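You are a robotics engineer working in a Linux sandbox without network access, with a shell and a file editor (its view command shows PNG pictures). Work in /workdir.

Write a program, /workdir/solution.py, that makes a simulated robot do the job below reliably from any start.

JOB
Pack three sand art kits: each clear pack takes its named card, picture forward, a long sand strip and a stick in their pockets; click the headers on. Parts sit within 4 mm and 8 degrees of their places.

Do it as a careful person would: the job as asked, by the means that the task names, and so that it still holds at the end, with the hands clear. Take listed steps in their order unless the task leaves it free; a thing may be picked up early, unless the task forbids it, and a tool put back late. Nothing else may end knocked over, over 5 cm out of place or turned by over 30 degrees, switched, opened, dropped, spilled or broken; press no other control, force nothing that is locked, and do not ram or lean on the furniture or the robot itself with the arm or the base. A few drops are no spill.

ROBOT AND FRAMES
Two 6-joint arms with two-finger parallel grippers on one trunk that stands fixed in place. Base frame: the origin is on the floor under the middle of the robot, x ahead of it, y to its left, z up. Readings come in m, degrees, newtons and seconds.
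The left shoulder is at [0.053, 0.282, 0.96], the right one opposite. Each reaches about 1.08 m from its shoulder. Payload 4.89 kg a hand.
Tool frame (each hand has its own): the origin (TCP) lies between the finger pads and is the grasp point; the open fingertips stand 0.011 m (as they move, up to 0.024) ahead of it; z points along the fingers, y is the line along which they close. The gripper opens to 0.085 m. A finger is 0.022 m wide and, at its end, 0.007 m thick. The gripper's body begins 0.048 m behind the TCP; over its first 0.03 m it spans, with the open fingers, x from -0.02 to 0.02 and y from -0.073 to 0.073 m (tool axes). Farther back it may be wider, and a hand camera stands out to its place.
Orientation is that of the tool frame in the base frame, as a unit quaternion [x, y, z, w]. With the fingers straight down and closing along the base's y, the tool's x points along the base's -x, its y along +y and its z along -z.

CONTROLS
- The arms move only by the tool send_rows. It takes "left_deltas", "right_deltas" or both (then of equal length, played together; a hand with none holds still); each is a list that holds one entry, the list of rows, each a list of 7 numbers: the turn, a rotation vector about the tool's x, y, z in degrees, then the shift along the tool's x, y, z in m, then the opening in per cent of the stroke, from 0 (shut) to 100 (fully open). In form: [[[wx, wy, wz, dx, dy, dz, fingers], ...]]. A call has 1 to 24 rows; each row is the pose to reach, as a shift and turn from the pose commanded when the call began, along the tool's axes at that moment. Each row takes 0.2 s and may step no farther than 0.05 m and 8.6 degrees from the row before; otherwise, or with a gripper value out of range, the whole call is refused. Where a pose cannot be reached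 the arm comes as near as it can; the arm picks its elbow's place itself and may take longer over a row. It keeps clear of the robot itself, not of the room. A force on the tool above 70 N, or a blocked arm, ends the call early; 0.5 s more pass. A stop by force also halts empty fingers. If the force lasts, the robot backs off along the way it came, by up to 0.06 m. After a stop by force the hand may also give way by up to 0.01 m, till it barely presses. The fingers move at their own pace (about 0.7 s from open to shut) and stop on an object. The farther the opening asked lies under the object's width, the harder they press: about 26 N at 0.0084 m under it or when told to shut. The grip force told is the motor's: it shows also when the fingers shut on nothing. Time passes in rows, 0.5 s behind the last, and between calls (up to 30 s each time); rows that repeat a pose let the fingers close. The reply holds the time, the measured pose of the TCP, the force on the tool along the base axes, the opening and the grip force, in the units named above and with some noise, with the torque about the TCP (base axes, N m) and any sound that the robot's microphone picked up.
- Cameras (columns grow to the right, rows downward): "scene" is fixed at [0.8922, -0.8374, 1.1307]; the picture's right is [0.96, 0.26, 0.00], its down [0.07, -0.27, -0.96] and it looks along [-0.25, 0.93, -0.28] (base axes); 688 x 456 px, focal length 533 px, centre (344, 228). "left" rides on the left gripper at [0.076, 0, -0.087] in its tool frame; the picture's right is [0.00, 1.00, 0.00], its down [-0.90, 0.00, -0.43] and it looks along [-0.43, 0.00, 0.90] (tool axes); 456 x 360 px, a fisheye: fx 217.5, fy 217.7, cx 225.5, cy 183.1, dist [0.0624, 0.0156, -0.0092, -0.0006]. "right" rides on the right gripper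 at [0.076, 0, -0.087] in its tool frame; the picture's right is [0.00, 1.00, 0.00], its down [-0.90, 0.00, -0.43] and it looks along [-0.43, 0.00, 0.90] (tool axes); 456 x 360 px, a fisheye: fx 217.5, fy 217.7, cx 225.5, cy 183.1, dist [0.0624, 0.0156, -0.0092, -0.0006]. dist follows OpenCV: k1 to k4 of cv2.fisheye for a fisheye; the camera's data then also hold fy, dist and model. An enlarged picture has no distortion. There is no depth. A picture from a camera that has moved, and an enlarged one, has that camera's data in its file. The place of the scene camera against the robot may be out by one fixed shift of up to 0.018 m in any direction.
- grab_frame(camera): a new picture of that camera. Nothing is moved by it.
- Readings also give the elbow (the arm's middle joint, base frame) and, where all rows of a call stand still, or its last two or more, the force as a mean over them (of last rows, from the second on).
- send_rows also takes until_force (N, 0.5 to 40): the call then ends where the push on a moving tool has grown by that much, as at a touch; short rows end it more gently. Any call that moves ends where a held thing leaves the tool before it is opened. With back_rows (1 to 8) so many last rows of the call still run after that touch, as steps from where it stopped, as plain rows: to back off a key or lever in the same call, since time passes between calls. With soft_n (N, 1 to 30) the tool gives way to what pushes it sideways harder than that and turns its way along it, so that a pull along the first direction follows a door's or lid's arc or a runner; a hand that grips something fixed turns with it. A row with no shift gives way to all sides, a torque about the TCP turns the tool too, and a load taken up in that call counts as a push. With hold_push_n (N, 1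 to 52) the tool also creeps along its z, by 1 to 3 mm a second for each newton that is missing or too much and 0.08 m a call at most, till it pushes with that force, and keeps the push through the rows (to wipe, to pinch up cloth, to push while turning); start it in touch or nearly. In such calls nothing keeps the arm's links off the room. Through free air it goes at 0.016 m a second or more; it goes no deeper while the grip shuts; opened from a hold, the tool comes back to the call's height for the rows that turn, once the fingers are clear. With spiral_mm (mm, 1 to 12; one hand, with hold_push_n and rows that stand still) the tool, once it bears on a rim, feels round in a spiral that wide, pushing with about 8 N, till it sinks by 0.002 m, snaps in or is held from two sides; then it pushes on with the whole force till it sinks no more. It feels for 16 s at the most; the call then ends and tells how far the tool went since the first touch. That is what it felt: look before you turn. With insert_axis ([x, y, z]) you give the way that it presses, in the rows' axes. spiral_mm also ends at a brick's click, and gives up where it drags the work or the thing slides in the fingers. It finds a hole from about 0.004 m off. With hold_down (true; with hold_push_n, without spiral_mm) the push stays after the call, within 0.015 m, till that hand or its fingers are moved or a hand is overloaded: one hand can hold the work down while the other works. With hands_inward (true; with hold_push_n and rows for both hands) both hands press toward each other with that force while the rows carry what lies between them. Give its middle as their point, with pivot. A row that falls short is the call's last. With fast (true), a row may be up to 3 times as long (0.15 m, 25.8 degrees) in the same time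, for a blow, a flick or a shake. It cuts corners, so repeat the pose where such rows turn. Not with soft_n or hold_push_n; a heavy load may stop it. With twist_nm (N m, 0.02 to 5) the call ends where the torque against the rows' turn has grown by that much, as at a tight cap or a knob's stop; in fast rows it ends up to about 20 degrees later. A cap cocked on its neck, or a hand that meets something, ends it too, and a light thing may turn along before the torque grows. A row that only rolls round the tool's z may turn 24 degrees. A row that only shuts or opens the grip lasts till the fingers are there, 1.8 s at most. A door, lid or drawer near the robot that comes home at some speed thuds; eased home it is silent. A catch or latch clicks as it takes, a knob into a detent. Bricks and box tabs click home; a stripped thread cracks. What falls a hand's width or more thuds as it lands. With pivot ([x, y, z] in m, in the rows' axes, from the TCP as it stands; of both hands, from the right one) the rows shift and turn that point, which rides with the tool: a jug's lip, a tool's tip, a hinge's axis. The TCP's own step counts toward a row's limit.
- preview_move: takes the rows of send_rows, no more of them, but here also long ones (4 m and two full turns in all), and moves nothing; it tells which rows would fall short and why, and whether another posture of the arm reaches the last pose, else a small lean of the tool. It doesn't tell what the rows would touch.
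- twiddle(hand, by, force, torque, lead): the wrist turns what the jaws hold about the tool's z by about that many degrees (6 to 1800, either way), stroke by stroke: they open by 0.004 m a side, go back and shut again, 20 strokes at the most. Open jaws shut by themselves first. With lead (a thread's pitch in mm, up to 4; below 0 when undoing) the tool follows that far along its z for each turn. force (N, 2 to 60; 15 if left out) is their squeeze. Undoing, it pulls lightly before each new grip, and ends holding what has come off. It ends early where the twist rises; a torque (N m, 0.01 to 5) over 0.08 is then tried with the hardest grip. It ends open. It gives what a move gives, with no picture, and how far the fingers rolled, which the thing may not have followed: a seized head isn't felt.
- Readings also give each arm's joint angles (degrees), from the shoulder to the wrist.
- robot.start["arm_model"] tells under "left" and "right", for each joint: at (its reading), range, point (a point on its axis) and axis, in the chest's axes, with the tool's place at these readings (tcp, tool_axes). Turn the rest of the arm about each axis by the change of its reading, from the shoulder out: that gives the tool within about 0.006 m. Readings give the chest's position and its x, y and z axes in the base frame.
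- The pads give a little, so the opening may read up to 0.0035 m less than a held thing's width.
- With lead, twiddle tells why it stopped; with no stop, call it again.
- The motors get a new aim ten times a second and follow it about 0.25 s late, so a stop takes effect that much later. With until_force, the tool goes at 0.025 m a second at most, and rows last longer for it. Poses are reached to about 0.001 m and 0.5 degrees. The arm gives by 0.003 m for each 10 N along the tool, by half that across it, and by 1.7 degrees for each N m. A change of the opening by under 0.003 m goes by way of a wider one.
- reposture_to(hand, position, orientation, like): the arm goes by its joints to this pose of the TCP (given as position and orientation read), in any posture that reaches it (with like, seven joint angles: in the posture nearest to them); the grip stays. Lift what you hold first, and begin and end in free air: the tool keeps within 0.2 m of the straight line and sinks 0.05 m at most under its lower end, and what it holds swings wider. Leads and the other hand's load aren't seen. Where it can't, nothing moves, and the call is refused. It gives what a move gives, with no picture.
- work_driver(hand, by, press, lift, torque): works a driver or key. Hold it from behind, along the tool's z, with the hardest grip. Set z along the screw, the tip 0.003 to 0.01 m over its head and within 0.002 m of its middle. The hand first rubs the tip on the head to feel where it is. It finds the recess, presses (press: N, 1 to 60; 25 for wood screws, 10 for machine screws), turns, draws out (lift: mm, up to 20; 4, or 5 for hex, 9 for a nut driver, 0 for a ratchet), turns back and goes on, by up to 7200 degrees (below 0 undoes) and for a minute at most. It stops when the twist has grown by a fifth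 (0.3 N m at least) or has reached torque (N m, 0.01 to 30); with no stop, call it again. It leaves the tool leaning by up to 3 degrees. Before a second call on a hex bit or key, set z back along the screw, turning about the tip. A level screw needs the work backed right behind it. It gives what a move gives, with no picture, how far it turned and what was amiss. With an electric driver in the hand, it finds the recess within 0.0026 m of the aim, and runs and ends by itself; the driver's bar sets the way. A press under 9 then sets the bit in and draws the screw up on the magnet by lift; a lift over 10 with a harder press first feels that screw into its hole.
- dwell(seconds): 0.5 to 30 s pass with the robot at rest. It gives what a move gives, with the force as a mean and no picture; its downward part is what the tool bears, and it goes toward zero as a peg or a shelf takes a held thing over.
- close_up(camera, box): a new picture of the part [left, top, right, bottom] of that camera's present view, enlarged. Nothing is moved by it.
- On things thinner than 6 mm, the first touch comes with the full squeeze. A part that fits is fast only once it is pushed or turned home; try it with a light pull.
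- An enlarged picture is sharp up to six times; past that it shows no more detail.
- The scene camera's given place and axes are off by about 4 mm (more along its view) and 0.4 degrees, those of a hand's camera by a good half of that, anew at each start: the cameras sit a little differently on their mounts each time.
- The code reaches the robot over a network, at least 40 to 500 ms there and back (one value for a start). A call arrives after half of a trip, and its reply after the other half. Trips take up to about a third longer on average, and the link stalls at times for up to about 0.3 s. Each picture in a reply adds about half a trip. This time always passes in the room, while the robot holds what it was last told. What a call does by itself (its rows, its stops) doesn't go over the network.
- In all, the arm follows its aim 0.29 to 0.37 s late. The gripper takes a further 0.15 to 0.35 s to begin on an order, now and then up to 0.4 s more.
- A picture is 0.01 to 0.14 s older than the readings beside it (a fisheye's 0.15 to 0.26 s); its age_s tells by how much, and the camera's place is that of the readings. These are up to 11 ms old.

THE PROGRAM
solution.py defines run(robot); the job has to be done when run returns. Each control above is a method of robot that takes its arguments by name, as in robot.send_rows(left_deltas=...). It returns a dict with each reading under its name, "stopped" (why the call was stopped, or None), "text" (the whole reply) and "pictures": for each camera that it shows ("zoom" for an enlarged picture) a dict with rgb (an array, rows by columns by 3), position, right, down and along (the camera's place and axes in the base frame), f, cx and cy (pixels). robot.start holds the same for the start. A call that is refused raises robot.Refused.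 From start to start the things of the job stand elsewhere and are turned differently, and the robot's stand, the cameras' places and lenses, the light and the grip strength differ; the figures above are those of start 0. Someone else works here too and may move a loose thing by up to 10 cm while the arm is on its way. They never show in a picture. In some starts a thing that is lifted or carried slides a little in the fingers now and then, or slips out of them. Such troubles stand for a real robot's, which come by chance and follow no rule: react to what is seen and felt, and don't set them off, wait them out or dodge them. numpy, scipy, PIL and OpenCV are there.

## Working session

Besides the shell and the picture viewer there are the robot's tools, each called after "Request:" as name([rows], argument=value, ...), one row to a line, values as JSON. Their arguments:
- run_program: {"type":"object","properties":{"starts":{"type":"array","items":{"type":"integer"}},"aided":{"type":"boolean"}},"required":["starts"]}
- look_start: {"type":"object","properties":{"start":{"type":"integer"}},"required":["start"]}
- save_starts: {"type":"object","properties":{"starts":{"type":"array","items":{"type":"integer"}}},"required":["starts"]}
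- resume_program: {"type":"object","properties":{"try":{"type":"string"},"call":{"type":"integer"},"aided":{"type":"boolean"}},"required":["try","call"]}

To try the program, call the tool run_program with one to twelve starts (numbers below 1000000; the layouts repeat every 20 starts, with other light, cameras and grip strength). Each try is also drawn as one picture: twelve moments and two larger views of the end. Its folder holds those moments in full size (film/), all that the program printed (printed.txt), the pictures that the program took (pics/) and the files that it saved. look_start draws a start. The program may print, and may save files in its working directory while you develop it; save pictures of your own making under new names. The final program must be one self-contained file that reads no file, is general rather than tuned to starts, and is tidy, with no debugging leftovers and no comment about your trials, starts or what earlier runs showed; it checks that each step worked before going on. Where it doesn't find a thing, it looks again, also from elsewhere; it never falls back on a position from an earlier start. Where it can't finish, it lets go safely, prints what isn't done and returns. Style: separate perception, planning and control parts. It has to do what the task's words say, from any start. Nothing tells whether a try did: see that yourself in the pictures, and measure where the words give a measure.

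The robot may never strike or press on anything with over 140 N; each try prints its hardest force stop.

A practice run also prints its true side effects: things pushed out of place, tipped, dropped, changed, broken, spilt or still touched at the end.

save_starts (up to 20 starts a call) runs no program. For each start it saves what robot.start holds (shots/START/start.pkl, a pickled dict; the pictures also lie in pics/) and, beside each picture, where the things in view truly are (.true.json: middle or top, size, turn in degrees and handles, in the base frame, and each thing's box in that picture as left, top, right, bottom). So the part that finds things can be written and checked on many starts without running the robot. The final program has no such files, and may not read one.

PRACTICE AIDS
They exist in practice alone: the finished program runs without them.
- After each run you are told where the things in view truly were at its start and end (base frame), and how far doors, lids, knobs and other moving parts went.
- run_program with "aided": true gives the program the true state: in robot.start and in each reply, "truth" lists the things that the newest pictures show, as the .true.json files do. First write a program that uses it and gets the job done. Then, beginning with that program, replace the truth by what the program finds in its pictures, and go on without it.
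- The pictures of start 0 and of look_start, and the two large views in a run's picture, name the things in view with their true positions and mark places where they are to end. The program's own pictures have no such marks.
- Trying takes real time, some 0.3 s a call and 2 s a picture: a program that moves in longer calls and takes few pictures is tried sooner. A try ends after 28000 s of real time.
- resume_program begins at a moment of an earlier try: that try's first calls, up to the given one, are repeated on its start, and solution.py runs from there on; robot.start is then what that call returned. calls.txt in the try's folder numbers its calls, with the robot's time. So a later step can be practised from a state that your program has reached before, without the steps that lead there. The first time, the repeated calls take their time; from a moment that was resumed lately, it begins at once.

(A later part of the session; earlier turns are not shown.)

```bash
cd /workdir/dev; wc src/*; cat src/0_geometry.py
```

```text
  254  1515 11499 src/0_geometry.py
  421  3064 22068 src/1_perception.py
  418  3136 22501 src/2_planning.py
  669  3686 32991 src/3_control.py
 1762 11401 89059 total
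"""Pack three sand art kits: card, sand strip and stick into each clear pack, then the headers.

Lengths are in mm and angles in degrees; only the robot's own interface uses metres.
The file has four parts: geometry and models, perception, planning, control.
"""
import itertools
from dataclasses import dataclass, replace

import cv2
import numpy as np
from scipy.spatial.transform import Rotation

# ======================================================================================
# Geometry and models
# ======================================================================================


class Pose:
    """A rigid placement: position p and rotation matrix R."""

    def __init__(self, p=(0, 0, 0), R=np.eye(3)):
        self.p, self.R = np.array(p, float), np.array(R, float)

    def __matmul__(self, other):
        if isinstance(other, Pose):
            return Pose(self @ other.p, self.R @ other.R)
        return np.asarray(other, float) @ self.R.T + self.p

    def inv(self):
        return Pose(-self.R.T @ self.p, self.R.T)

    def raised(self, height):
        return Pose(self.p + (0, 0, height), self.R)

    def back(self, distance):
        """A hand pose drawn back along its fingers."""
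        return self @ Pose((0, 0, -distance))

    def coords(self):
        """The six numbers that place() takes."""
        return np.r_[self.p, Rotation.from_matrix(self.R).as_euler('xyz', degrees=True)]


def place(x=0, y=0, z=0, roll=0, pitch=0, yaw=0):
    return Pose((x, y, z), Rotation.from_euler('xyz', (roll, pitch, yaw), degrees=True).as_matrix())


def turn_of(R):
    return Rotation.from_matrix(R).as_rotvec(degrees=True)


def near(a, b, shift, turn):
    return np.linalg.norm(a.p - b.p) < shift and np.linalg.norm(turn_of(a.R.T @ b.R)) < turn


def unit(v):
    return v / np.maximum(np.linalg.norm(v, axis=-1, keepdims=True), 1e-9)


def lattice(xs, ys, zs):
    return np.array(list(itertools.product(*map(np.atleast_1d, (xs, ys, zs)))), float)


def box(x, y, z):
    """A box as its lowest and highest corner; a single number is a width about zero."""
    return np.array([(-s / 2, s / 2) if np.isscalar(s) else s for s in (x, y, z)], float).T


def pierces(eye, points, corners, reach=np.inf):
    """For each point whether the ray from the eye through it meets a box; a reach of 1 ends at the point."""
    rays = points - eye
    crossings = (corners[:, None] - eye) / np.where(np.abs(rays) < 1e-9, 1e-9, rays)
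    return crossings.min(0).max(-1) < np.minimum(crossings.max(0).min(-1), reach)


# The hand. Poses of a hand are those of its tool frame.
DOWN = Pose(R=np.diag([-1.0, 1.0, -1.0]))
MOUNT = Pose((75.7, 0, -87.5), [[0, -0.9026, -0.4305], [1, 0, 0], [0, -0.4305, 0.9026]])
FINGER_REACH = 24.0      # shut fingertips, ahead of the tool's origin
STROKE = 85.0


def finger_reach(opening):
    return FINGER_REACH - 13 * (opening / STROKE) ** 3


def finger_boxes(opening):
    return [box(24, sorted((side * opening / 2, side * (opening / 2 + 24))), (-50, 24 - 0.15 * opening)) for side in (1, -1)]


def ramp(value, zero, one):
    return np.clip((value - zero) / (one - zero), 0, 1)


def hues(centre, spread, least, most=1.0):
    """A colour test that gives 0 to 1 from hue (degrees), saturation and value."""
    def test(hue, saturation, value):
        off = np.abs((hue - centre + 180) % 360 - 180)
        return (ramp(off, spread + 7, spread) * ramp(saturation, least - 0.12, least)
                * ramp(saturation, most + 0.12, most) * ramp(value, 0.06, 0.12))
    return test


def either(*tests):
    return lambda *hsv: np.max([test(*hsv) for test in tests], axis=0)


def other_than(test):
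    return lambda *hsv: 1 - test(*hsv)


def pale(hue, saturation, value):
    return ramp(saturation, 0.36, 0.22) * ramp(value, 0.22, 0.36)


def cream(hue, saturation, value):
    """The back of a card: a shade warmer than the white around it."""
    warmth = saturation * np.cos(np.radians(hue - 47))
    white = np.percentile(np.append(warmth[(saturation < 0.2) & (value > 0.4)], 0), 25)
    return ramp(warmth - white, 0.025, 0.05) * ramp(saturation, 0.3, 0.2) * ramp(value, 0.2, 0.3)


def sliver(hue, saturation, value):
    """A thin line of bamboo, even against wood."""
    ridge = cv2.morphologyEx(saturation * value, cv2.MORPH_TOPHAT, cv2.getStructuringElement(cv2.MORPH_ELLIPSE, (13, 13)))
    return ramp(ridge, 0.02, 0.08) * hues(36, 9, 0.3, 0.7)(hue, saturation, value)


WOOD = hues(33, 8, 0.36, 0.62)
BAMBOO = hues(36, 7, 0.38, 0.68)
LIME = hues(59, 9, 0.38, 0.62)
RED = hues(0, 11, 0.36)
HEADER_COLOURS = either(RED, hues(28, 24, 0.64))
PURPLE, BLUE, GREEN = hues(277, 22, 0.3), hues(222, 18, 0.35), hues(120, 28, 0.3)
YELLOW, PINK = hues(51, 7, 0.58), hues(353, 12, 0.4)
SAND_COLOURS = either(PURPLE, BLUE, GREEN, YELLOW, PINK)
EITHER_FACE = either(LIME, cream)
NOT_WOOD = other_than(WOOD)
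PACKED_LIME, PACKED_BAMBOO = hues(59, 11, 0.22, 0.7), hues(35, 9, 0.25, 0.75)      # paler inside a pack


@dataclass(frozen=True, eq=False)
class Kind:
    """A sort of part. Its frame lies in the middle of its foot: x through it, y along it, z up."""
    name: str
    boxes: tuple        # its shape
    colour: object
    probes: tuple       # (colour test, weight, points) that mark it out in a picture
    marks: tuple        # the same for a part that has fallen
    clear: float        # how well these marks fit in a sure find
    rest: float         # its pitch when it lies on the counter
    foot: float         # height of its foot over the counter while it waits
    play: tuple         # how far its waiting pose may differ from a rough find
    thickness: float    # between the finger pads
    bite: float         # how far below its top the fingertips hold it
    pocket: tuple       # where its foot ends up, in the frame of a pack

    @property
    def height(self):
        return max(b[1, 2] for b in self.boxes)

    @property
    def middle(self):
        return np.array((0, 0, self.height / 2))

    def points(self, count):
        """Points spread through the part, that many along each edge."""
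        return np.concatenate([lattice(*np.linspace(*corners, count).T) for corners in self.boxes])


CARD = Kind('card', (box(1, 77, (0, 118)),), LIME,
            ((LIME, 1.0, lattice(-5, (-33, -18, 18, 33), 112)),
             (LIME, 1.0, lattice(-3, (-33, 33), (35, 60, 85))),
             (LIME, -0.5, lattice(-4, (-45, 45), (50, 75, 100))),
             (LIME, -0.5, lattice(-6, (-25, 0, 25), 126))),
            ((EITHER_FACE, 1.0, lattice(0, (0, -34, -17, 17, 34), (59, 5, 23, 41, 77, 95, 113))),
             (EITHER_FACE, -0.5, lattice(0, (-44, 44), range(5, 114, 18))),
             (EITHER_FACE, -0.5, lattice(0, range(-34, 35, 17), (-6, 124)))),
            clear=0.72, rest=90, foot=5, play=(8, 6, 1.5, 1, 5, 12), thickness=1, bite=20, pocket=(5.4, 0, -121))
STRIP = Kind('strip', (box(1, 21.5, (0, 68)),), SAND_COLOURS,
             ((PURPLE, 0.8, lattice(0, (0, -6, 6), 61)),
              (BLUE, 0.7, lattice(0, (0, -6, 6), 47.5)),
              (GREEN, 0.5, lattice(0, (0, -6, 6), 34)),
              (SAND_COLOURS, -0.6, lattice(0, (-17, 17), (47, 61)))),
             (*((colour, 0.2, lattice(0, (0, -6, 6), (z, z - 3, z + 3)))
                for colour, z in ((GREEN, 34), (PURPLE, 61), (BLUE, 47.5), (YELLOW, 20.5), (PINK, 7))),
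              (SAND_COLOURS, -0.5, lattice(0, (-14, 14), range(7, 62, 9)))),
             clear=0.56, rest=90, foot=4, play=(6, 6, 1.5, 1, 2, 3), thickness=6, bite=18, pocket=(-2.7, 18.9, -71))
STRIP_PILLOWS = box(5.2, 18, (1, 67))
STICK = Kind('stick', (box(2.7, 2.7, (0, 90)),), BAMBOO,
             ((BAMBOO, 2.0, lattice(0, 0, (80, 72, 76, 84))),
              (BAMBOO, -1.2, lattice(0, (-6, 6), (72, 78, 84))),
              (BAMBOO, -0.6, lattice(0, 0, (95, 99)))),
             ((sliver, 1.0, lattice(0, 0, range(3, 88, 4))),
              (sliver, -0.3, lattice(0, 0, (-8, -4, 94, 98)))),
             clear=0.8, rest=90, foot=4, play=(6, 6, 0, 5, 5, 0), thickness=3, bite=20, pocket=(-2.7, -26.8, -93))
HEADER = Kind('header', (box(24, 91, (0, 10)), box(3, 80, (10, 42))), HEADER_COLOURS,
              ((RED, 1.0, lattice(0, (18, -18, -35, 35), 38)),
               (HEADER_COLOURS, 1.0, lattice((-9, 9), (-40, -20, 0, 20, 40), 6)),
               (HEADER_COLOURS, -0.5, lattice(0, (-54, 54), (0, 40))),
               (HEADER_COLOURS, -0.5, lattice((-21, 21), (-38, 0, 38), 0))),
              ((HEADER_COLOURS, 0.2, lattice(0, range(-36, 37, 12), (14, 21, 28))),
               (RED, 0.3, lattice(0, range(-39, 40, 13), 41)),
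               (RED, 0.1, lattice(0, (-39, 39), (20, 30, 36))),
               (HEADER_COLOURS, 0.4, lattice((-11, 11), (-44, -30, 0, 30, 44), (1, 9))),
               (HEADER_COLOURS, -0.1, lattice((-12, 12), (-49, 49), (0, 10))),
               (HEADER_COLOURS, -0.1, lattice((-16, 16), (-44, 0, 44), (-3, 13))),
               (HEADER_COLOURS, -0.1, lattice((-4, 4), (-42, 0, 42), 46))),
              clear=0.74, rest=108, foot=0, play=(10, 16, 1.5, 0, 0, 14), thickness=3, bite=21, pocket=(0, 0, -8))

KINDS = (CARD, STRIP, STICK, HEADER)

# The stand. Its frame lies on its top face, under the middle pack; x points away from the labels.
PITCH = 97.0
PACK_OFFSETS = (PITCH, 0.0, -PITCH)
STAND_HEIGHT = 27.0
COUNTER = box(3000, 3000, (-127, -STAND_HEIGHT))
STAND = box((-29, 33), 318, (-STAND_HEIGHT, 0))
LANE = -47.0            # parts are carried this far in front of the packs
LEDGE = -96.0           # no part is slid further out than this towards the counter's front edge
LABELS = tuple(b + (0, y, 0) for y in PACK_OFFSETS
               for b in (box((-26.2, -8.2), 60, 0), box((-28.9, -28.9), 60, (-21.8, -3.8))))
LABEL_MARGIN = box((-29, -26), 318, (-4, 0))      # the thin line of wood between the upper and the lower labels
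BETWEEN_LABELS = (48, -48, 40, -40, 57, -57, 138, -138, 152, -152)
ON_LABELS = [y + dy for y in PACK_OFFSETS for dy in (-23, 0, 23)]
STAND_PROBES = ((WOOD, 1.0, lattice(-17, BETWEEN_LABELS, 0)),
                (WOOD, 1.0, lattice(-29, BETWEEN_LABELS, -13)),
                (WOOD, -1.0, lattice(-17, ON_LABELS, 0)),
                (WOOD, -1.0, lattice(-29, ON_LABELS, -13)))

# The block that holds strips and sticks. Its frame lies at the foot of the middle strip.
BLOCK = box(160, (-60, 26), (-4, 18))
ROW_OF_STICKS = box(135, (-48, -40), (0, 92))

# The card rack: a rail in the frame of the card that stands in it, the board in that of the middle card.
RAIL = box(24, 72, (-5, 17))
BOARD = box(142, 248, (-5, 0))

# A pack. Its frame lies in the middle of its rim's top face; it leans in the stand's slot.
PACK_IN_STAND = place(-3.4, 0, 104.8, pitch=-2)
PACK_ROCK_RADIUS = 116.0
RIM = box(18.4, 86, (-10, 0))
PACKS = box(22, 282, (-126, 0))
BACK_BOARD = box((7.2, 9.2), 84, (-126, 0))

# How much ink (0 to 9) each cell of a coarse grid holds, on the stand's labels and on the cards.
LABEL_PRINTS = {
    'fish': '113543525452514311004611828432937400004842822283927400002400525552504200',
    'car': '111455215414654111002801117716529000002902267856675000000466261154216100',
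    'deer': '164515543555346551290468531753164291290568421742166750176516664565442161'}
CARD_PRINTS = {
    'fish': '00000000000021001457651036657770411555405435955564344384467684000146843024637552',
    'car': '00004200000495100005487101634664274515605649332055664700363406300363366322265784',
    'deer': '00000033001000121550000095500000774554564155386300354643003546430026286312795456'}
```

```bash
cd /workdir/dev; cat src/2_planning.py
```

```text
# ======================================================================================
# Planning
# ======================================================================================


def heading(tool):
    """How far a hand is turned about the vertical from DOWN."""
    _, _, z, w = Rotation.from_matrix(tool.R @ DOWN.R.T).as_quat(canonical=True)
    return np.degrees(2 * np.arctan2(z, w))


def glide(start, goal, shift, turn, about=0, bow=np.zeros(3)):
    """Even steps from start to goal. The heading turns by the angle nearest to about; bow bends the line."""
    a = heading(start)
    b = a + about + (heading(goal) - a - about + 180) % 360 - 180
    swing = place(yaw=-a).R @ start.R
    change = turn_of(swing.T @ place(yaw=-b).R @ goal.R)
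    length = np.linalg.norm(goal.p - start.p) + np.pi * np.linalg.norm(bow)
    count = max(length / shift, (abs(b - a) + np.linalg.norm(change)) / turn, 1)
    return [Pose(start.p + t * (goal.p - start.p) + np.sin(np.pi * t) * bow,
                 place(yaw=a + t * (b - a)).R @ swing @ Rotation.from_rotvec(t * change, degrees=True).as_matrix())
            for t in np.linspace(0, 1, int(np.ceil(count)) + 1)[1:]]


def viewpoint(target, distance, elevation, azimuth):
    """The hand pose whose camera looks at the target from that far, that high and along that heading."""
    frame = Pose(target, place(pitch=elevation, yaw=azimuth).R)
    return frame @ Pose((-distance, 0, 0), [[0, 0, 1], [1, 0, 0], [0, 1, 0]]) @ MOUNT.inv()


def overviews(sign):
    """Hand poses for a wide look over the counter, the usual one first."""
    return [viewpoint((x, sign * y, 760), *how, sign * azimuth) for x, y, how, azimuth in (
        (950, 230, (630, 44), 0), (860, 100, (440, 68), -45), (860, 420, (480, 60), 10), (800, -80, (440, 66), -50))]


def parking(sign):
    return viewpoint((830, 400 * sign, 760), 540, 52, 0)


def shoulder(sign):
    return np.array((60, 420 * sign, 960))


def posture(tool, sign):
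    """For a hand pose: the roll of the wrist, and the two joints that link the forearm to the hand."""
    wrist = tool.back(242).p
    x, y, _ = wrist - shoulder(sign)
    bearing = np.degrees(np.arctan2(y, x) + sign * np.arcsin(127 / np.hypot(x, y)))
    ahead, aside, _ = place(yaw=bearing).R.T
    link = unit(np.cross(tool.R[:, 2], aside))
    link *= np.sign(link @ ahead)
    joint = wrist - 100 * link
    return np.degrees(np.arctan2(-link @ tool.R[:, 1], -link @ tool.R[:, 0])), joint, joint + 127 * sign * aside


def stretch(tool, sign):
    return np.linalg.norm(posture(tool, sign)[2] - shoulder(sign))


def within_reach(tool, sign):
    """Whether an arm can hold its hand there with some stretch and some wrist roll to spare."""
    roll, _, forearm_end = posture(tool, sign)
    return np.linalg.norm(forearm_end - shoulder(sign)) < 800 and abs(roll) < 170


def homeward(tool, sign):
    return unit((shoulder(sign) - tool.p) * (1, 1, 0))


def route(start, goal, sign, shift, turn):
    """A glide that does not wind up the wrist, and bends towards the shoulder where it would overstretch the arm."""
    about = posture(goal, sign)[0] - posture(start, sign)[0]
    limit = max(805, stretch(start, sign), stretch(goal, sign)) + 4
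    ways = [glide(start, goal, shift, turn, about, bow * homeward(goal, sign)) for bow in (0, 40, 80, 130)]
    return next((way for way in ways if all(stretch(tool, sign) < limit for tool in way)), ways[0])


# The nearly shut hand as balls in its own frame: x, y, z, radius.
HAND = np.array([(x, s * y, z, r) for s in (1, -1) for x, y, z, r in (
    (7, 9, 20, 4), (-7, 9, 20, 4), (5, 11, 11, 7), (-5, 11, 11, 7), (0, 13, 0, 12), (0, 17, -20, 14),
    (0, 33, -42, 18), (0, 42, -62, 21), (0, 15, -80, 36), (0, 0, -115, 41), (0, 0, -160, 48), (0, 0, -205, 52),
    (0, 0, -245, 62), (50, 0, -108, 24), (78, 8, -96, 22))])
FINGERTIP = lattice((-11, 11), (-7, 7), FINGER_REACH - np.array((0, 6, 14, 24)))        # the edges of the shut fingers


def clearance(balls, obstacles):
    """The least gap between balls (x, y, z, radius) and obstacles (pose, box)."""
    gaps = []
    for pose, corners in obstacles:
        local = pose.inv() @ balls[:, :3]
        gaps.append(np.min(np.linalg.norm(local - np.clip(local, *corners), axis=1) - balls[:, 3]))
    return min(gaps, default=np.inf)


def hand_balls(tools, opening=11):
    x, y, z, radius = HAND.T
    moving = ramp(z, -75, -20)
    centres = np.c_[x, y + np.sign(y) * moving * (opening - 11) / 2, z - moving * (FINGER_REACH - finger_reach(opening))]
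    return np.concatenate([np.c_[tool @ centres, radius] for tool in tools])


def arm_balls(tool, sign):
    return np.array([(*joint, 65) for joint in posture(tool, sign)[1:]])


def gap_between(balls, others):
    return np.min(np.linalg.norm(balls[:, None, :3] - others[:, :3], axis=-1) - balls[:, 3:] - others[:, 3])


def lies_within(kind, part, pose, corners, margin):
    """Whether the middle stretch of a part's axis is inside a box, give or take the margin."""
    points = part @ lattice(0, 0, np.array((0.3, 0.7)) * kind.height)
    return all(clearance(np.r_[point, 0][None], [(pose, corners)]) < margin for point in points)


def search_spots(stand, origin):
    """Places on the counter whose surroundings together cover the work area, the nearest to the origin first."""
    spots = stand @ lattice((-60, 100, 250), np.arange(-600, 500, 150), -STAND_HEIGHT)
    return sorted(spots, key=lambda spot: np.linalg.norm((spot - origin)[:2] * (1.5, 1)))


def vantage_points(target, sign, blockers, turn):
    """Three hand poses, far apart, with the clearest look down at the target; every other turn gives lower ones."""
    def view_of(tool):
        eye, ring = (tool @ MOUNT).p, target + lattice((-15, 0, 15), (-15, 0, 15), 6)
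        return np.sum(~np.any([pierces(pose.inv() @ eye, pose.inv() @ ring, corners, 1) for pose, corners in blockers], axis=0))

    def spread(tool):
        return min(np.linalg.norm((tool @ MOUNT).p - (other @ MOUNT).p) for other in chosen) - 0.5 * abs(heading(tool))

    elevations, widest = (((80, 62, 48), 120), ((58, 45, 34), 60))[turn % 2]
    tools = [viewpoint(target, 340, elevation, azimuth)
             for elevation in elevations for azimuth in sorted(range(-widest, widest + 1, 20), key=abs)]
    tools = [tool for tool in tools if within_reach(tool, sign) and clearance(hand_balls([tool], STROKE), blockers) > 12]
    tools.sort(key=view_of, reverse=True)
    tools = [tool for tool in tools if view_of(tool) >= view_of(tools[:3][-1])]
    chosen = tools[:1]
    while len(chosen) < min(3, len(tools)):
        chosen.append(max(tools, key=spread))
    return sorted(chosen, key=heading)


def pocket_pose(pack, kind, index, height, across=0.0, along=0.0):
    """The pose of a part that stands in line with its pocket, its foot that high over the rim."""
    return pack @ place(kind.pocket[0] + across, kind.pocket[1] + PACK_OFFSETS[index] + along, height)


def waiting_pose(pack, kind, index):
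    """Where a part is held to be measured: over the rim's front, so that the back boards show behind it."""
    return pocket_pose(pack, kind, index, 25, -13 - kind.pocket[0])


def way_in_front(level, kind, index, pick, sign, height):
    """Hand poses that carry a part along the front of the packs, clear of their mouths.

    level is the pack's frame without its lean. A tall part leans towards the packs, so that it
    would topple away from the counter's edge if it were lost.
    """
    def leaning(tool):
        foot = Pose((tool @ pick.hold.inv()).p, level.R)
        tools = (foot @ place(pitch=lean) @ foot.inv() @ tool for lean in ((12, 8, 4) if kind is not HEADER else ()))
        return next((leaned for leaned in tools if within_reach(leaned, sign)), tool)

    lane = [level @ Pose((LANE, y, height)) @ pick.hold for y in (sign * 1.8 * PITCH, PACK_OFFSETS[index] + kind.pocket[1])]
    return [pick.way[0], *map(leaning, (pick.way[1], *lane))]


def front_viewpoint(pack, index, distance=225, elevation=0):
    return viewpoint(pack @ (0, PACK_OFFSETS[index], -7), distance, elevation, pack.coords()[5])


def pushing_pose(pack, kind, index, tool):
    """Where a shut hand, turned as it is, has its lower fingertip corner on the top of a part that is home."""
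    top = pocket_pose(pack, kind, index, max(kind.pocket[2] + kind.height, 0)).p
    corners = lattice((-11, 11), 0, FINGER_REACH) @ tool.R.T
    return Pose(top - corners[np.argmin(corners[:, 2])], tool.R)


def with_lean(pack, stand):
    """The pack's pose with the lean that goes with the place of its rim."""
    coords = (stand.inv() @ pack).coords()
    rocked = np.degrees((coords[0] - PACK_IN_STAND.p[0]) / PACK_ROCK_RADIUS)
    coords[4] = np.clip(PACK_IN_STAND.coords()[4] + rocked, -2, 2)
    return stand @ place(*coords)


@dataclass
class Pick:
    hold: Pose          # the hand in the part's frame
    grasp: Pose
    hover: Pose
    way: tuple          # hand poses up to the height at which the part is carried
    width: float        # of the part between the pads
    opening: float      # of the fingers before they shut
    cost: float = 0

    def moved(self, change):
        return replace(self, grasp=change @ self.grasp, hover=change @ self.hover, way=tuple(change @ tool for tool in self.way))


def top_hold(kind, sign, tilt, offset, bite):
    """The hand in the frame of a part that it holds by the top, tilted towards its own arm."""
    return place(0, offset, kind.height - bite, roll=-sign * tilt) @ place(yaw=-90 * sign) @ DOWN.back(FINGER_REACH)


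def grasp_choices(kind):
    """Ways to take a part, the plainest first: cost, flip, tilt in the pads' plane, offset, bite, lean, retreat."""
    ranges = (0,) if kind is CARD else (0, 180), range(0, 51, 5), (0,), (kind.bite,), (0,), (0, 50)
    if kind is HEADER:
        ranges = (0, 180), range(-25, 46, 5), (0, 14, -14, 26, -26, 33, -33), (kind.bite, 13), (0, 15, -15), (0, 50, 100)
    return sorted((abs(tilt - 5) + 1.5 * abs(offset) + 2 * (kind.bite - bite) + 4 * abs(lean) + 0.2 * retreat,
                   flip, tilt, offset, bite, lean, retreat)
                  for flip, tilt, offset, bite, lean, retreat in itertools.product(*ranges))


def plan_pick(kind, part, sign, goals, carry_height, obstacles):
    """The simplest grasp that takes a part from where it waits and can hold it at the goals; None if none."""
    opening = 13 if kind is HEADER else kind.thickness + 22
    if abs(part.coords()[4]) < 6:
        part = part @ place(z=10, pitch=-part.coords()[4]) @ place(z=-10)     # upright in its slot
    for cost, flip, tilt, offset, bite, lean, retreat in grasp_choices(kind):
        hold, tips = top_hold(kind, sign, tilt, offset, bite), place(0, offset, kind.height - bite)
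        grasp = part @ place(yaw=flip) @ tips @ place(pitch=lean) @ tips.inv() @ hold
        if clearance(hand_balls([grasp], opening), obstacles) < 2:
            continue
        hover, lift = (Pose(grasp.p + height * part.R[:, 2], grasp.R) for height in (bite + 20, 50))
        top = Pose(grasp.p + retreat * homeward(grasp, sign), grasp.R).raised(carry_height - part.p[2])
        if not all(within_reach(tool, sign) for tool in (grasp, lift, top, *(goal @ hold for goal in goals))):
            continue
        tools = glide(grasp, lift, 13, 5) + glide(lift, top, 25, 5)
        feet = [(*foot, 10) for tool in tools[3:] for foot in tool @ hold.inv() @ lattice(0, (-36, 0, 36), 12) if kind is HEADER]
        if clearance(np.array([*hand_balls(tools), *feet]), obstacles) > 2:
            return Pick(hold, grasp, hover, (lift, top), kind.thickness, opening, cost)
    return None


def pinch_choices(kind, part):
    """Places to pinch a fallen part that leave its top free: cost, fingertips in the part's frame, width, opening."""
    if kind is HEADER:
        return [(0, place(yaw=side) @ place(-2, y, 5, pitch=90) @ place(yaw=90), 10, 22) for side in (0, 180) for y in (32, -32)]
    if kind is CARD:    # by its long edges; where one lies higher, the hand stays nearly level and reaches down to the other
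        slant = np.degrees(np.arctan(part.R[2, 1] / (part.R[2, 0] or 1e-9)))
        slant = np.sign(slant) * (abs(slant) - 3.5) * (6 < abs(slant) < 36)
        low_edge = place(y=-38.5 * np.sign(part.R[2, 1] or 1), yaw=slant)
        middle = low_edge @ place(y=-low_edge.p[1] * np.cos(np.radians(slant)))
        return [(4 * rank + abs(slant), middle @ place(z=z, yaw=side) @ place(pitch=90), 77 * np.cos(np.radians(slant)), STROKE)
                for rank, z in enumerate((59, 45, 73, 30, 88, 17, 101)) for side in (0, 180)]
    heights, across = {STRIP: ((22, 12, 32), ((0, 23, 35), (180, 23, 35), (90, 6, 20), (270, 6, 20))),
                       STICK: ((35, 48, 22, 10), ((0, 3, 12), (180, 3, 12)))}[kind]
    return [(4 * rank, place(z=z, yaw=side) @ place(pitch=90), width, opening)
            for rank, z in enumerate(heights) for side, width, opening in across]


def plan_pinches(kind, part, sign, carry_height, obstacles):
    """Every way in which a hand can pinch a fallen part."""
    poses = [part] + [part @ place(z=kind.height, roll=180)] * (kind is STICK)
    best_tilt = 20 if kind is STICK else 0      # the fingertips' corners reach lower round a stick than their flat ends
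    for pose, (cost, tips, width, opening), tilt, flip in itertools.product(
            poses, pinch_choices(kind, part), range(-50, 51, 10) if kind is CARD else range(-40, 41, 10), (0, 180)):
        hold = (tips @ place(pitch=tilt) @ place(yaw=flip)).back(finger_reach(opening))
        grasp = pose @ hold
        slope = np.degrees(np.arccos(np.clip(-grasp.R[2, 2], -1, 1)))
        hover = grasp.back(30)
        top = Pose((*hover.p[:2], carry_height), hover.R)
        if slope > 75 or width > STROKE / 2 and abs(grasp.R[2, 1]) > 0.1:     # one finger would miss a card's lower edge
            continue
        if not all(within_reach(tool, sign) for tool in (grasp, hover, top)):
            continue
        if (clearance(np.r_[hand_balls([grasp.back(5 + 0.2 * abs(tilt))], opening), arm_balls(grasp, sign)], obstacles) > 0
                and clearance(hand_balls(glide(hover, top, 25, 5), opening), obstacles) > 0):
            cost += abs(abs(tilt) - best_tilt) + 0.3 * slope + 0.03 * abs(heading(grasp))
            yield Pick(hold, grasp, hover, (hover, top), width, opening, cost)


def ground(points, obstacles):
    """The height of the highest thing under any of the points."""
    def under(pose, corners):
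        local = (pose.inv() @ points)[:, :2]
        return np.any(np.all((local > corners[0, :2] - 1) & (local < corners[1, :2] + 1), axis=1))
    return max((pose @ corners[1])[2] for pose, corners in obstacles if under(pose, corners))


def laid_down(kind, part, floors):
    """The pose of a part once it has come to rest just where it is."""
    flat = place(*part @ kind.middle, pitch=kind.rest, yaw=np.degrees(np.arctan2(-part.R[0, 1], part.R[1, 1]))) @ Pose(-kind.middle)
    return flat.raised(ground(flat @ kind.middle[None], floors) - (flat @ kind.points(2))[:, 2].min())


def touching_down(tool, obstacles):
    """A shut hand, lowered until its fingertips rest on what is under them."""
    tips = tool @ lattice((-11, 0, 11), (-7, 7), FINGER_REACH)
    return tool.raised(ground(tips, obstacles) - tips[:, 2].min())


def pushing_starts(kind, part, lane, turns, obstacles):
    """Poses of a shut hand just behind a part on a lane, or on a stick, which rolls; each with the point that it pushes."""
    body = lane.inv() @ part @ kind.points(15)
    for ahead, turn in itertools.product((-3, 9, 19) if kind is STICK else (-3,), turns):
        tip = FINGERTIP @ turn.R.T @ lane.R
        tip -= tip[tip[:, 2] < tip[:, 2].min() + 1].mean(0)
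        met = body[np.abs(body[:, 1]) < np.abs(tip[tip[:, 2] < 2, 1]).max() - 2]
        if len(met) and (ahead < 0 or turn.R[2, 2] < -0.99):
            point = met[np.argmin(met[:, 0] + 0.1 * np.abs(met[:, 1]))]
            lead = tip[tip[:, 2] < np.ptp(met[:, 2]) + 1, 0].max()
            tool = touching_down(Pose(lane @ (tip[0] + (point[0] + ahead - lead, 0, 0)) - turn @ FINGERTIP[0], turn.R), obstacles)
            if (tool @ FINGERTIP)[:, 2].min() < (lane @ point)[2] + 2:
                yield tool, lane @ point


def shoved(kind, part, point, shift):
    """A lying part after one of its points was moved a little: it slides and turns in the easiest way."""
    middle, radius = part @ kind.middle, 0.3 * kind.height
    lever = np.cross((0, 0, 1), point - middle) / radius
    slide = (shift - lever * (lever @ shift) / (1 + lever @ lever)) * (1, 1, 0)
    return Pose(middle + slide) @ place(yaw=np.degrees(lever @ slide / radius)) @ Pose(-middle) @ part


def way_out(points, walls):
    """Of the points that are inside a wall, the deepest and the shortest level shift that frees it."""
    ways = [(points[0], np.zeros(3))]
    for pose, corners in walls:
        local = pose.inv() @ points
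        for point in local[np.all((corners[0] < local) & (local < corners[1]), axis=1)]:
            shifts = ((face - point) * axis for face in corners for axis in np.eye(3)[:2])
            ways.append((pose @ point, pose.R @ min(shifts, key=np.linalg.norm)))
    return max(ways, key=lambda way: np.linalg.norm(way[1]))


def pushed(kind, part, point, step, walls):
    """Poses of a lying part whose point is pushed on step by step, until it jams or turns off the fingertips."""
    start, touched, body = part, part.inv() @ point, kind.points(5)
    while near(start, part, np.inf, 50):
        point = point + step
        for _ in range(6):
            part = shoved(kind, part, part @ touched, point - part @ touched)
            caught, shift = way_out(part @ body, walls)
            if np.linalg.norm(shift) < 1:
                break
            part = shoved(kind, part, caught, shift)
        else:
            return
        yield part


def plan_slide(kind, part, sign, stand, carry_height, obstacles):
    """How a hand best pushes a part to where it is easier to pinch: merit, touch and shift; None if no way."""
    middle = part @ kind.middle
    floors = [(pose, corners) for pose, corners in obstacles if corners is COUNTER or corners is BOARD]
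    things = [(pose, corners) for pose, corners in obstacles if corners is not COUNTER and corners is not BOARD]
    walls = [(pose, corners + [[2], [-2]]) for pose, corners in things if np.ptp(corners, axis=0).min() > 6]
    ledge = min(LEDGE + 18 * (kind is CARD), (stand.inv() @ middle)[0] - 1)
    turns = [Pose(R=stand.R) @ place(yaw=yaw) @ place(0, 0, 0, *lean * np.array(axis)) @ DOWN for lean in (0, 5, 12, 22, 32, 44)
             for axis in ((1, 0), (-1, 0), (0, 1), (0, -1))[:4 if lean else 1] for yaw in (0, 180, 90, -90, 45, -45, 135, -135)]
    turns = [turn for turn in turns if within_reach(Pose(middle, turn.R).back(FINGER_REACH), sign)]
    merits = {}

    def is_free(tool):
        return (clearance(hand_balls([tool.raised(3)], 0), things) > 0.5
                and within_reach(tool, sign) and clearance(arm_balls(tool, sign), things) > 0)

    def merit(pose):
        cell = tuple(np.r_[pose @ kind.middle, 50 * pose.R[:2, 2]] // 12)
        if cell not in merits:
            pinches = itertools.islice(plan_pinches(kind, pose, sign, carry_height, obstacles), 16)
            room = clearance(np.c_[pose @ lattice(0, 0, (0.3 * kind.height, 0.7 * kind.height)), (0, 0)], things)
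            merits[cell] = len(list(pinches)) + 0.1 * min(room, 60)
        return merits[cell]

    def strokes(lane):
        starts = ((tool, point) for tool, point in pushing_starts(kind, part, lane, turns, obstacles)
                  if is_free(tool) and all(is_free(tool.back(30).raised(height)) for height in range(0, 201, 40)))
        for start, point in itertools.islice(starts, 1):
            centred, step = abs((lane.inv() @ middle)[1]) < 5, lane.R @ (5, 0, 0)
            for count, moved in zip(range(1, 21), pushed(kind, part, middle if centred else point, step, walls)):
                tool = touching_down(Pose(count * step) @ start, obstacles)
                if (stand.inv() @ moved @ kind.middle)[0] < ledge or tool.p[2] > start.p[2] + 1 or not is_free(tool):
                    break
                if count % 3 == 0:
                    doubt = 0.15 * count + 4 * (1 + start.R[2, 2]) + 2 * (not centred)
                    yield merit(laid_down(kind, moved, floors)) - doubt, start, (count + 0.6) * step

    plans = []
    for aside in (0, 12, -12, 24, -24, 36, -36):
        for azimuth in stand.coords()[5] + np.arange(0, 360, 30):
            plans += strokes(place(*middle, yaw=azimuth) @ place(y=aside))
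        if any(worth > 14 for worth, _, _ in plans):
            break
    if not plans:
        return None
    worth, tool, shift = max(plans, key=lambda plan: plan[0])
    hover = tool.back(30)
    return worth, Pick(Pose(), tool, hover, (hover, Pose((*hover.p[:2], carry_height), hover.R)), 0, 0), shift


def showing_poses(spot, sign, azimuth):
    """A hand that holds a card up at the spot, and the other hand looking at the card's far side."""
    return place(*spot, pitch=-70, yaw=-sign * azimuth) @ DOWN, viewpoint(spot, 270, 12, 90 * sign)


def plan_handover(kind, spot, pinch, sign, goals):
    """The pose in which one hand offers a pinched part, and how the other hand takes it by its top; None if none."""
    opening = kind.thickness + (18 if kind is HEADER else 34)
    offsets = (14, -14) if kind is HEADER else (0,)
    facing = place(yaw=-np.degrees(np.arctan2(pinch.hold.R[1, 2], pinch.hold.R[0, 2]))) @ Pose(-kind.middle)
    for tilt, lean, azimuth, flip, offset in itertools.product(
            range(5, 41, 5), (20, 0, 35), (90, 70, 50, 110, 130), (0,) if kind is CARD else (0, 180), offsets):
        hold = top_hold(kind, -sign, tilt, offset, kind.bite)
        part = place(*spot, pitch=-lean) @ place(pitch=45, yaw=-sign * azimuth) @ facing
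        offer, grasp = part @ pinch.hold, part @ place(yaw=flip) @ hold
        way = (grasp.back(130), goals[0].raised(50) @ hold)
        if (within_reach(offer, sign) and max(offer.R[2, 2], grasp.R[2, 2]) < -0.3
                and all(within_reach(tool, -sign) for tool in (grasp, *way, *(goal @ hold for goal in goals)))
                and gap_between(hand_balls([offer], pinch.opening), hand_balls([grasp], opening)) > 5):
            return offer, Pick(hold, grasp, grasp.back(45), way, kind.thickness, opening)
    return None
```

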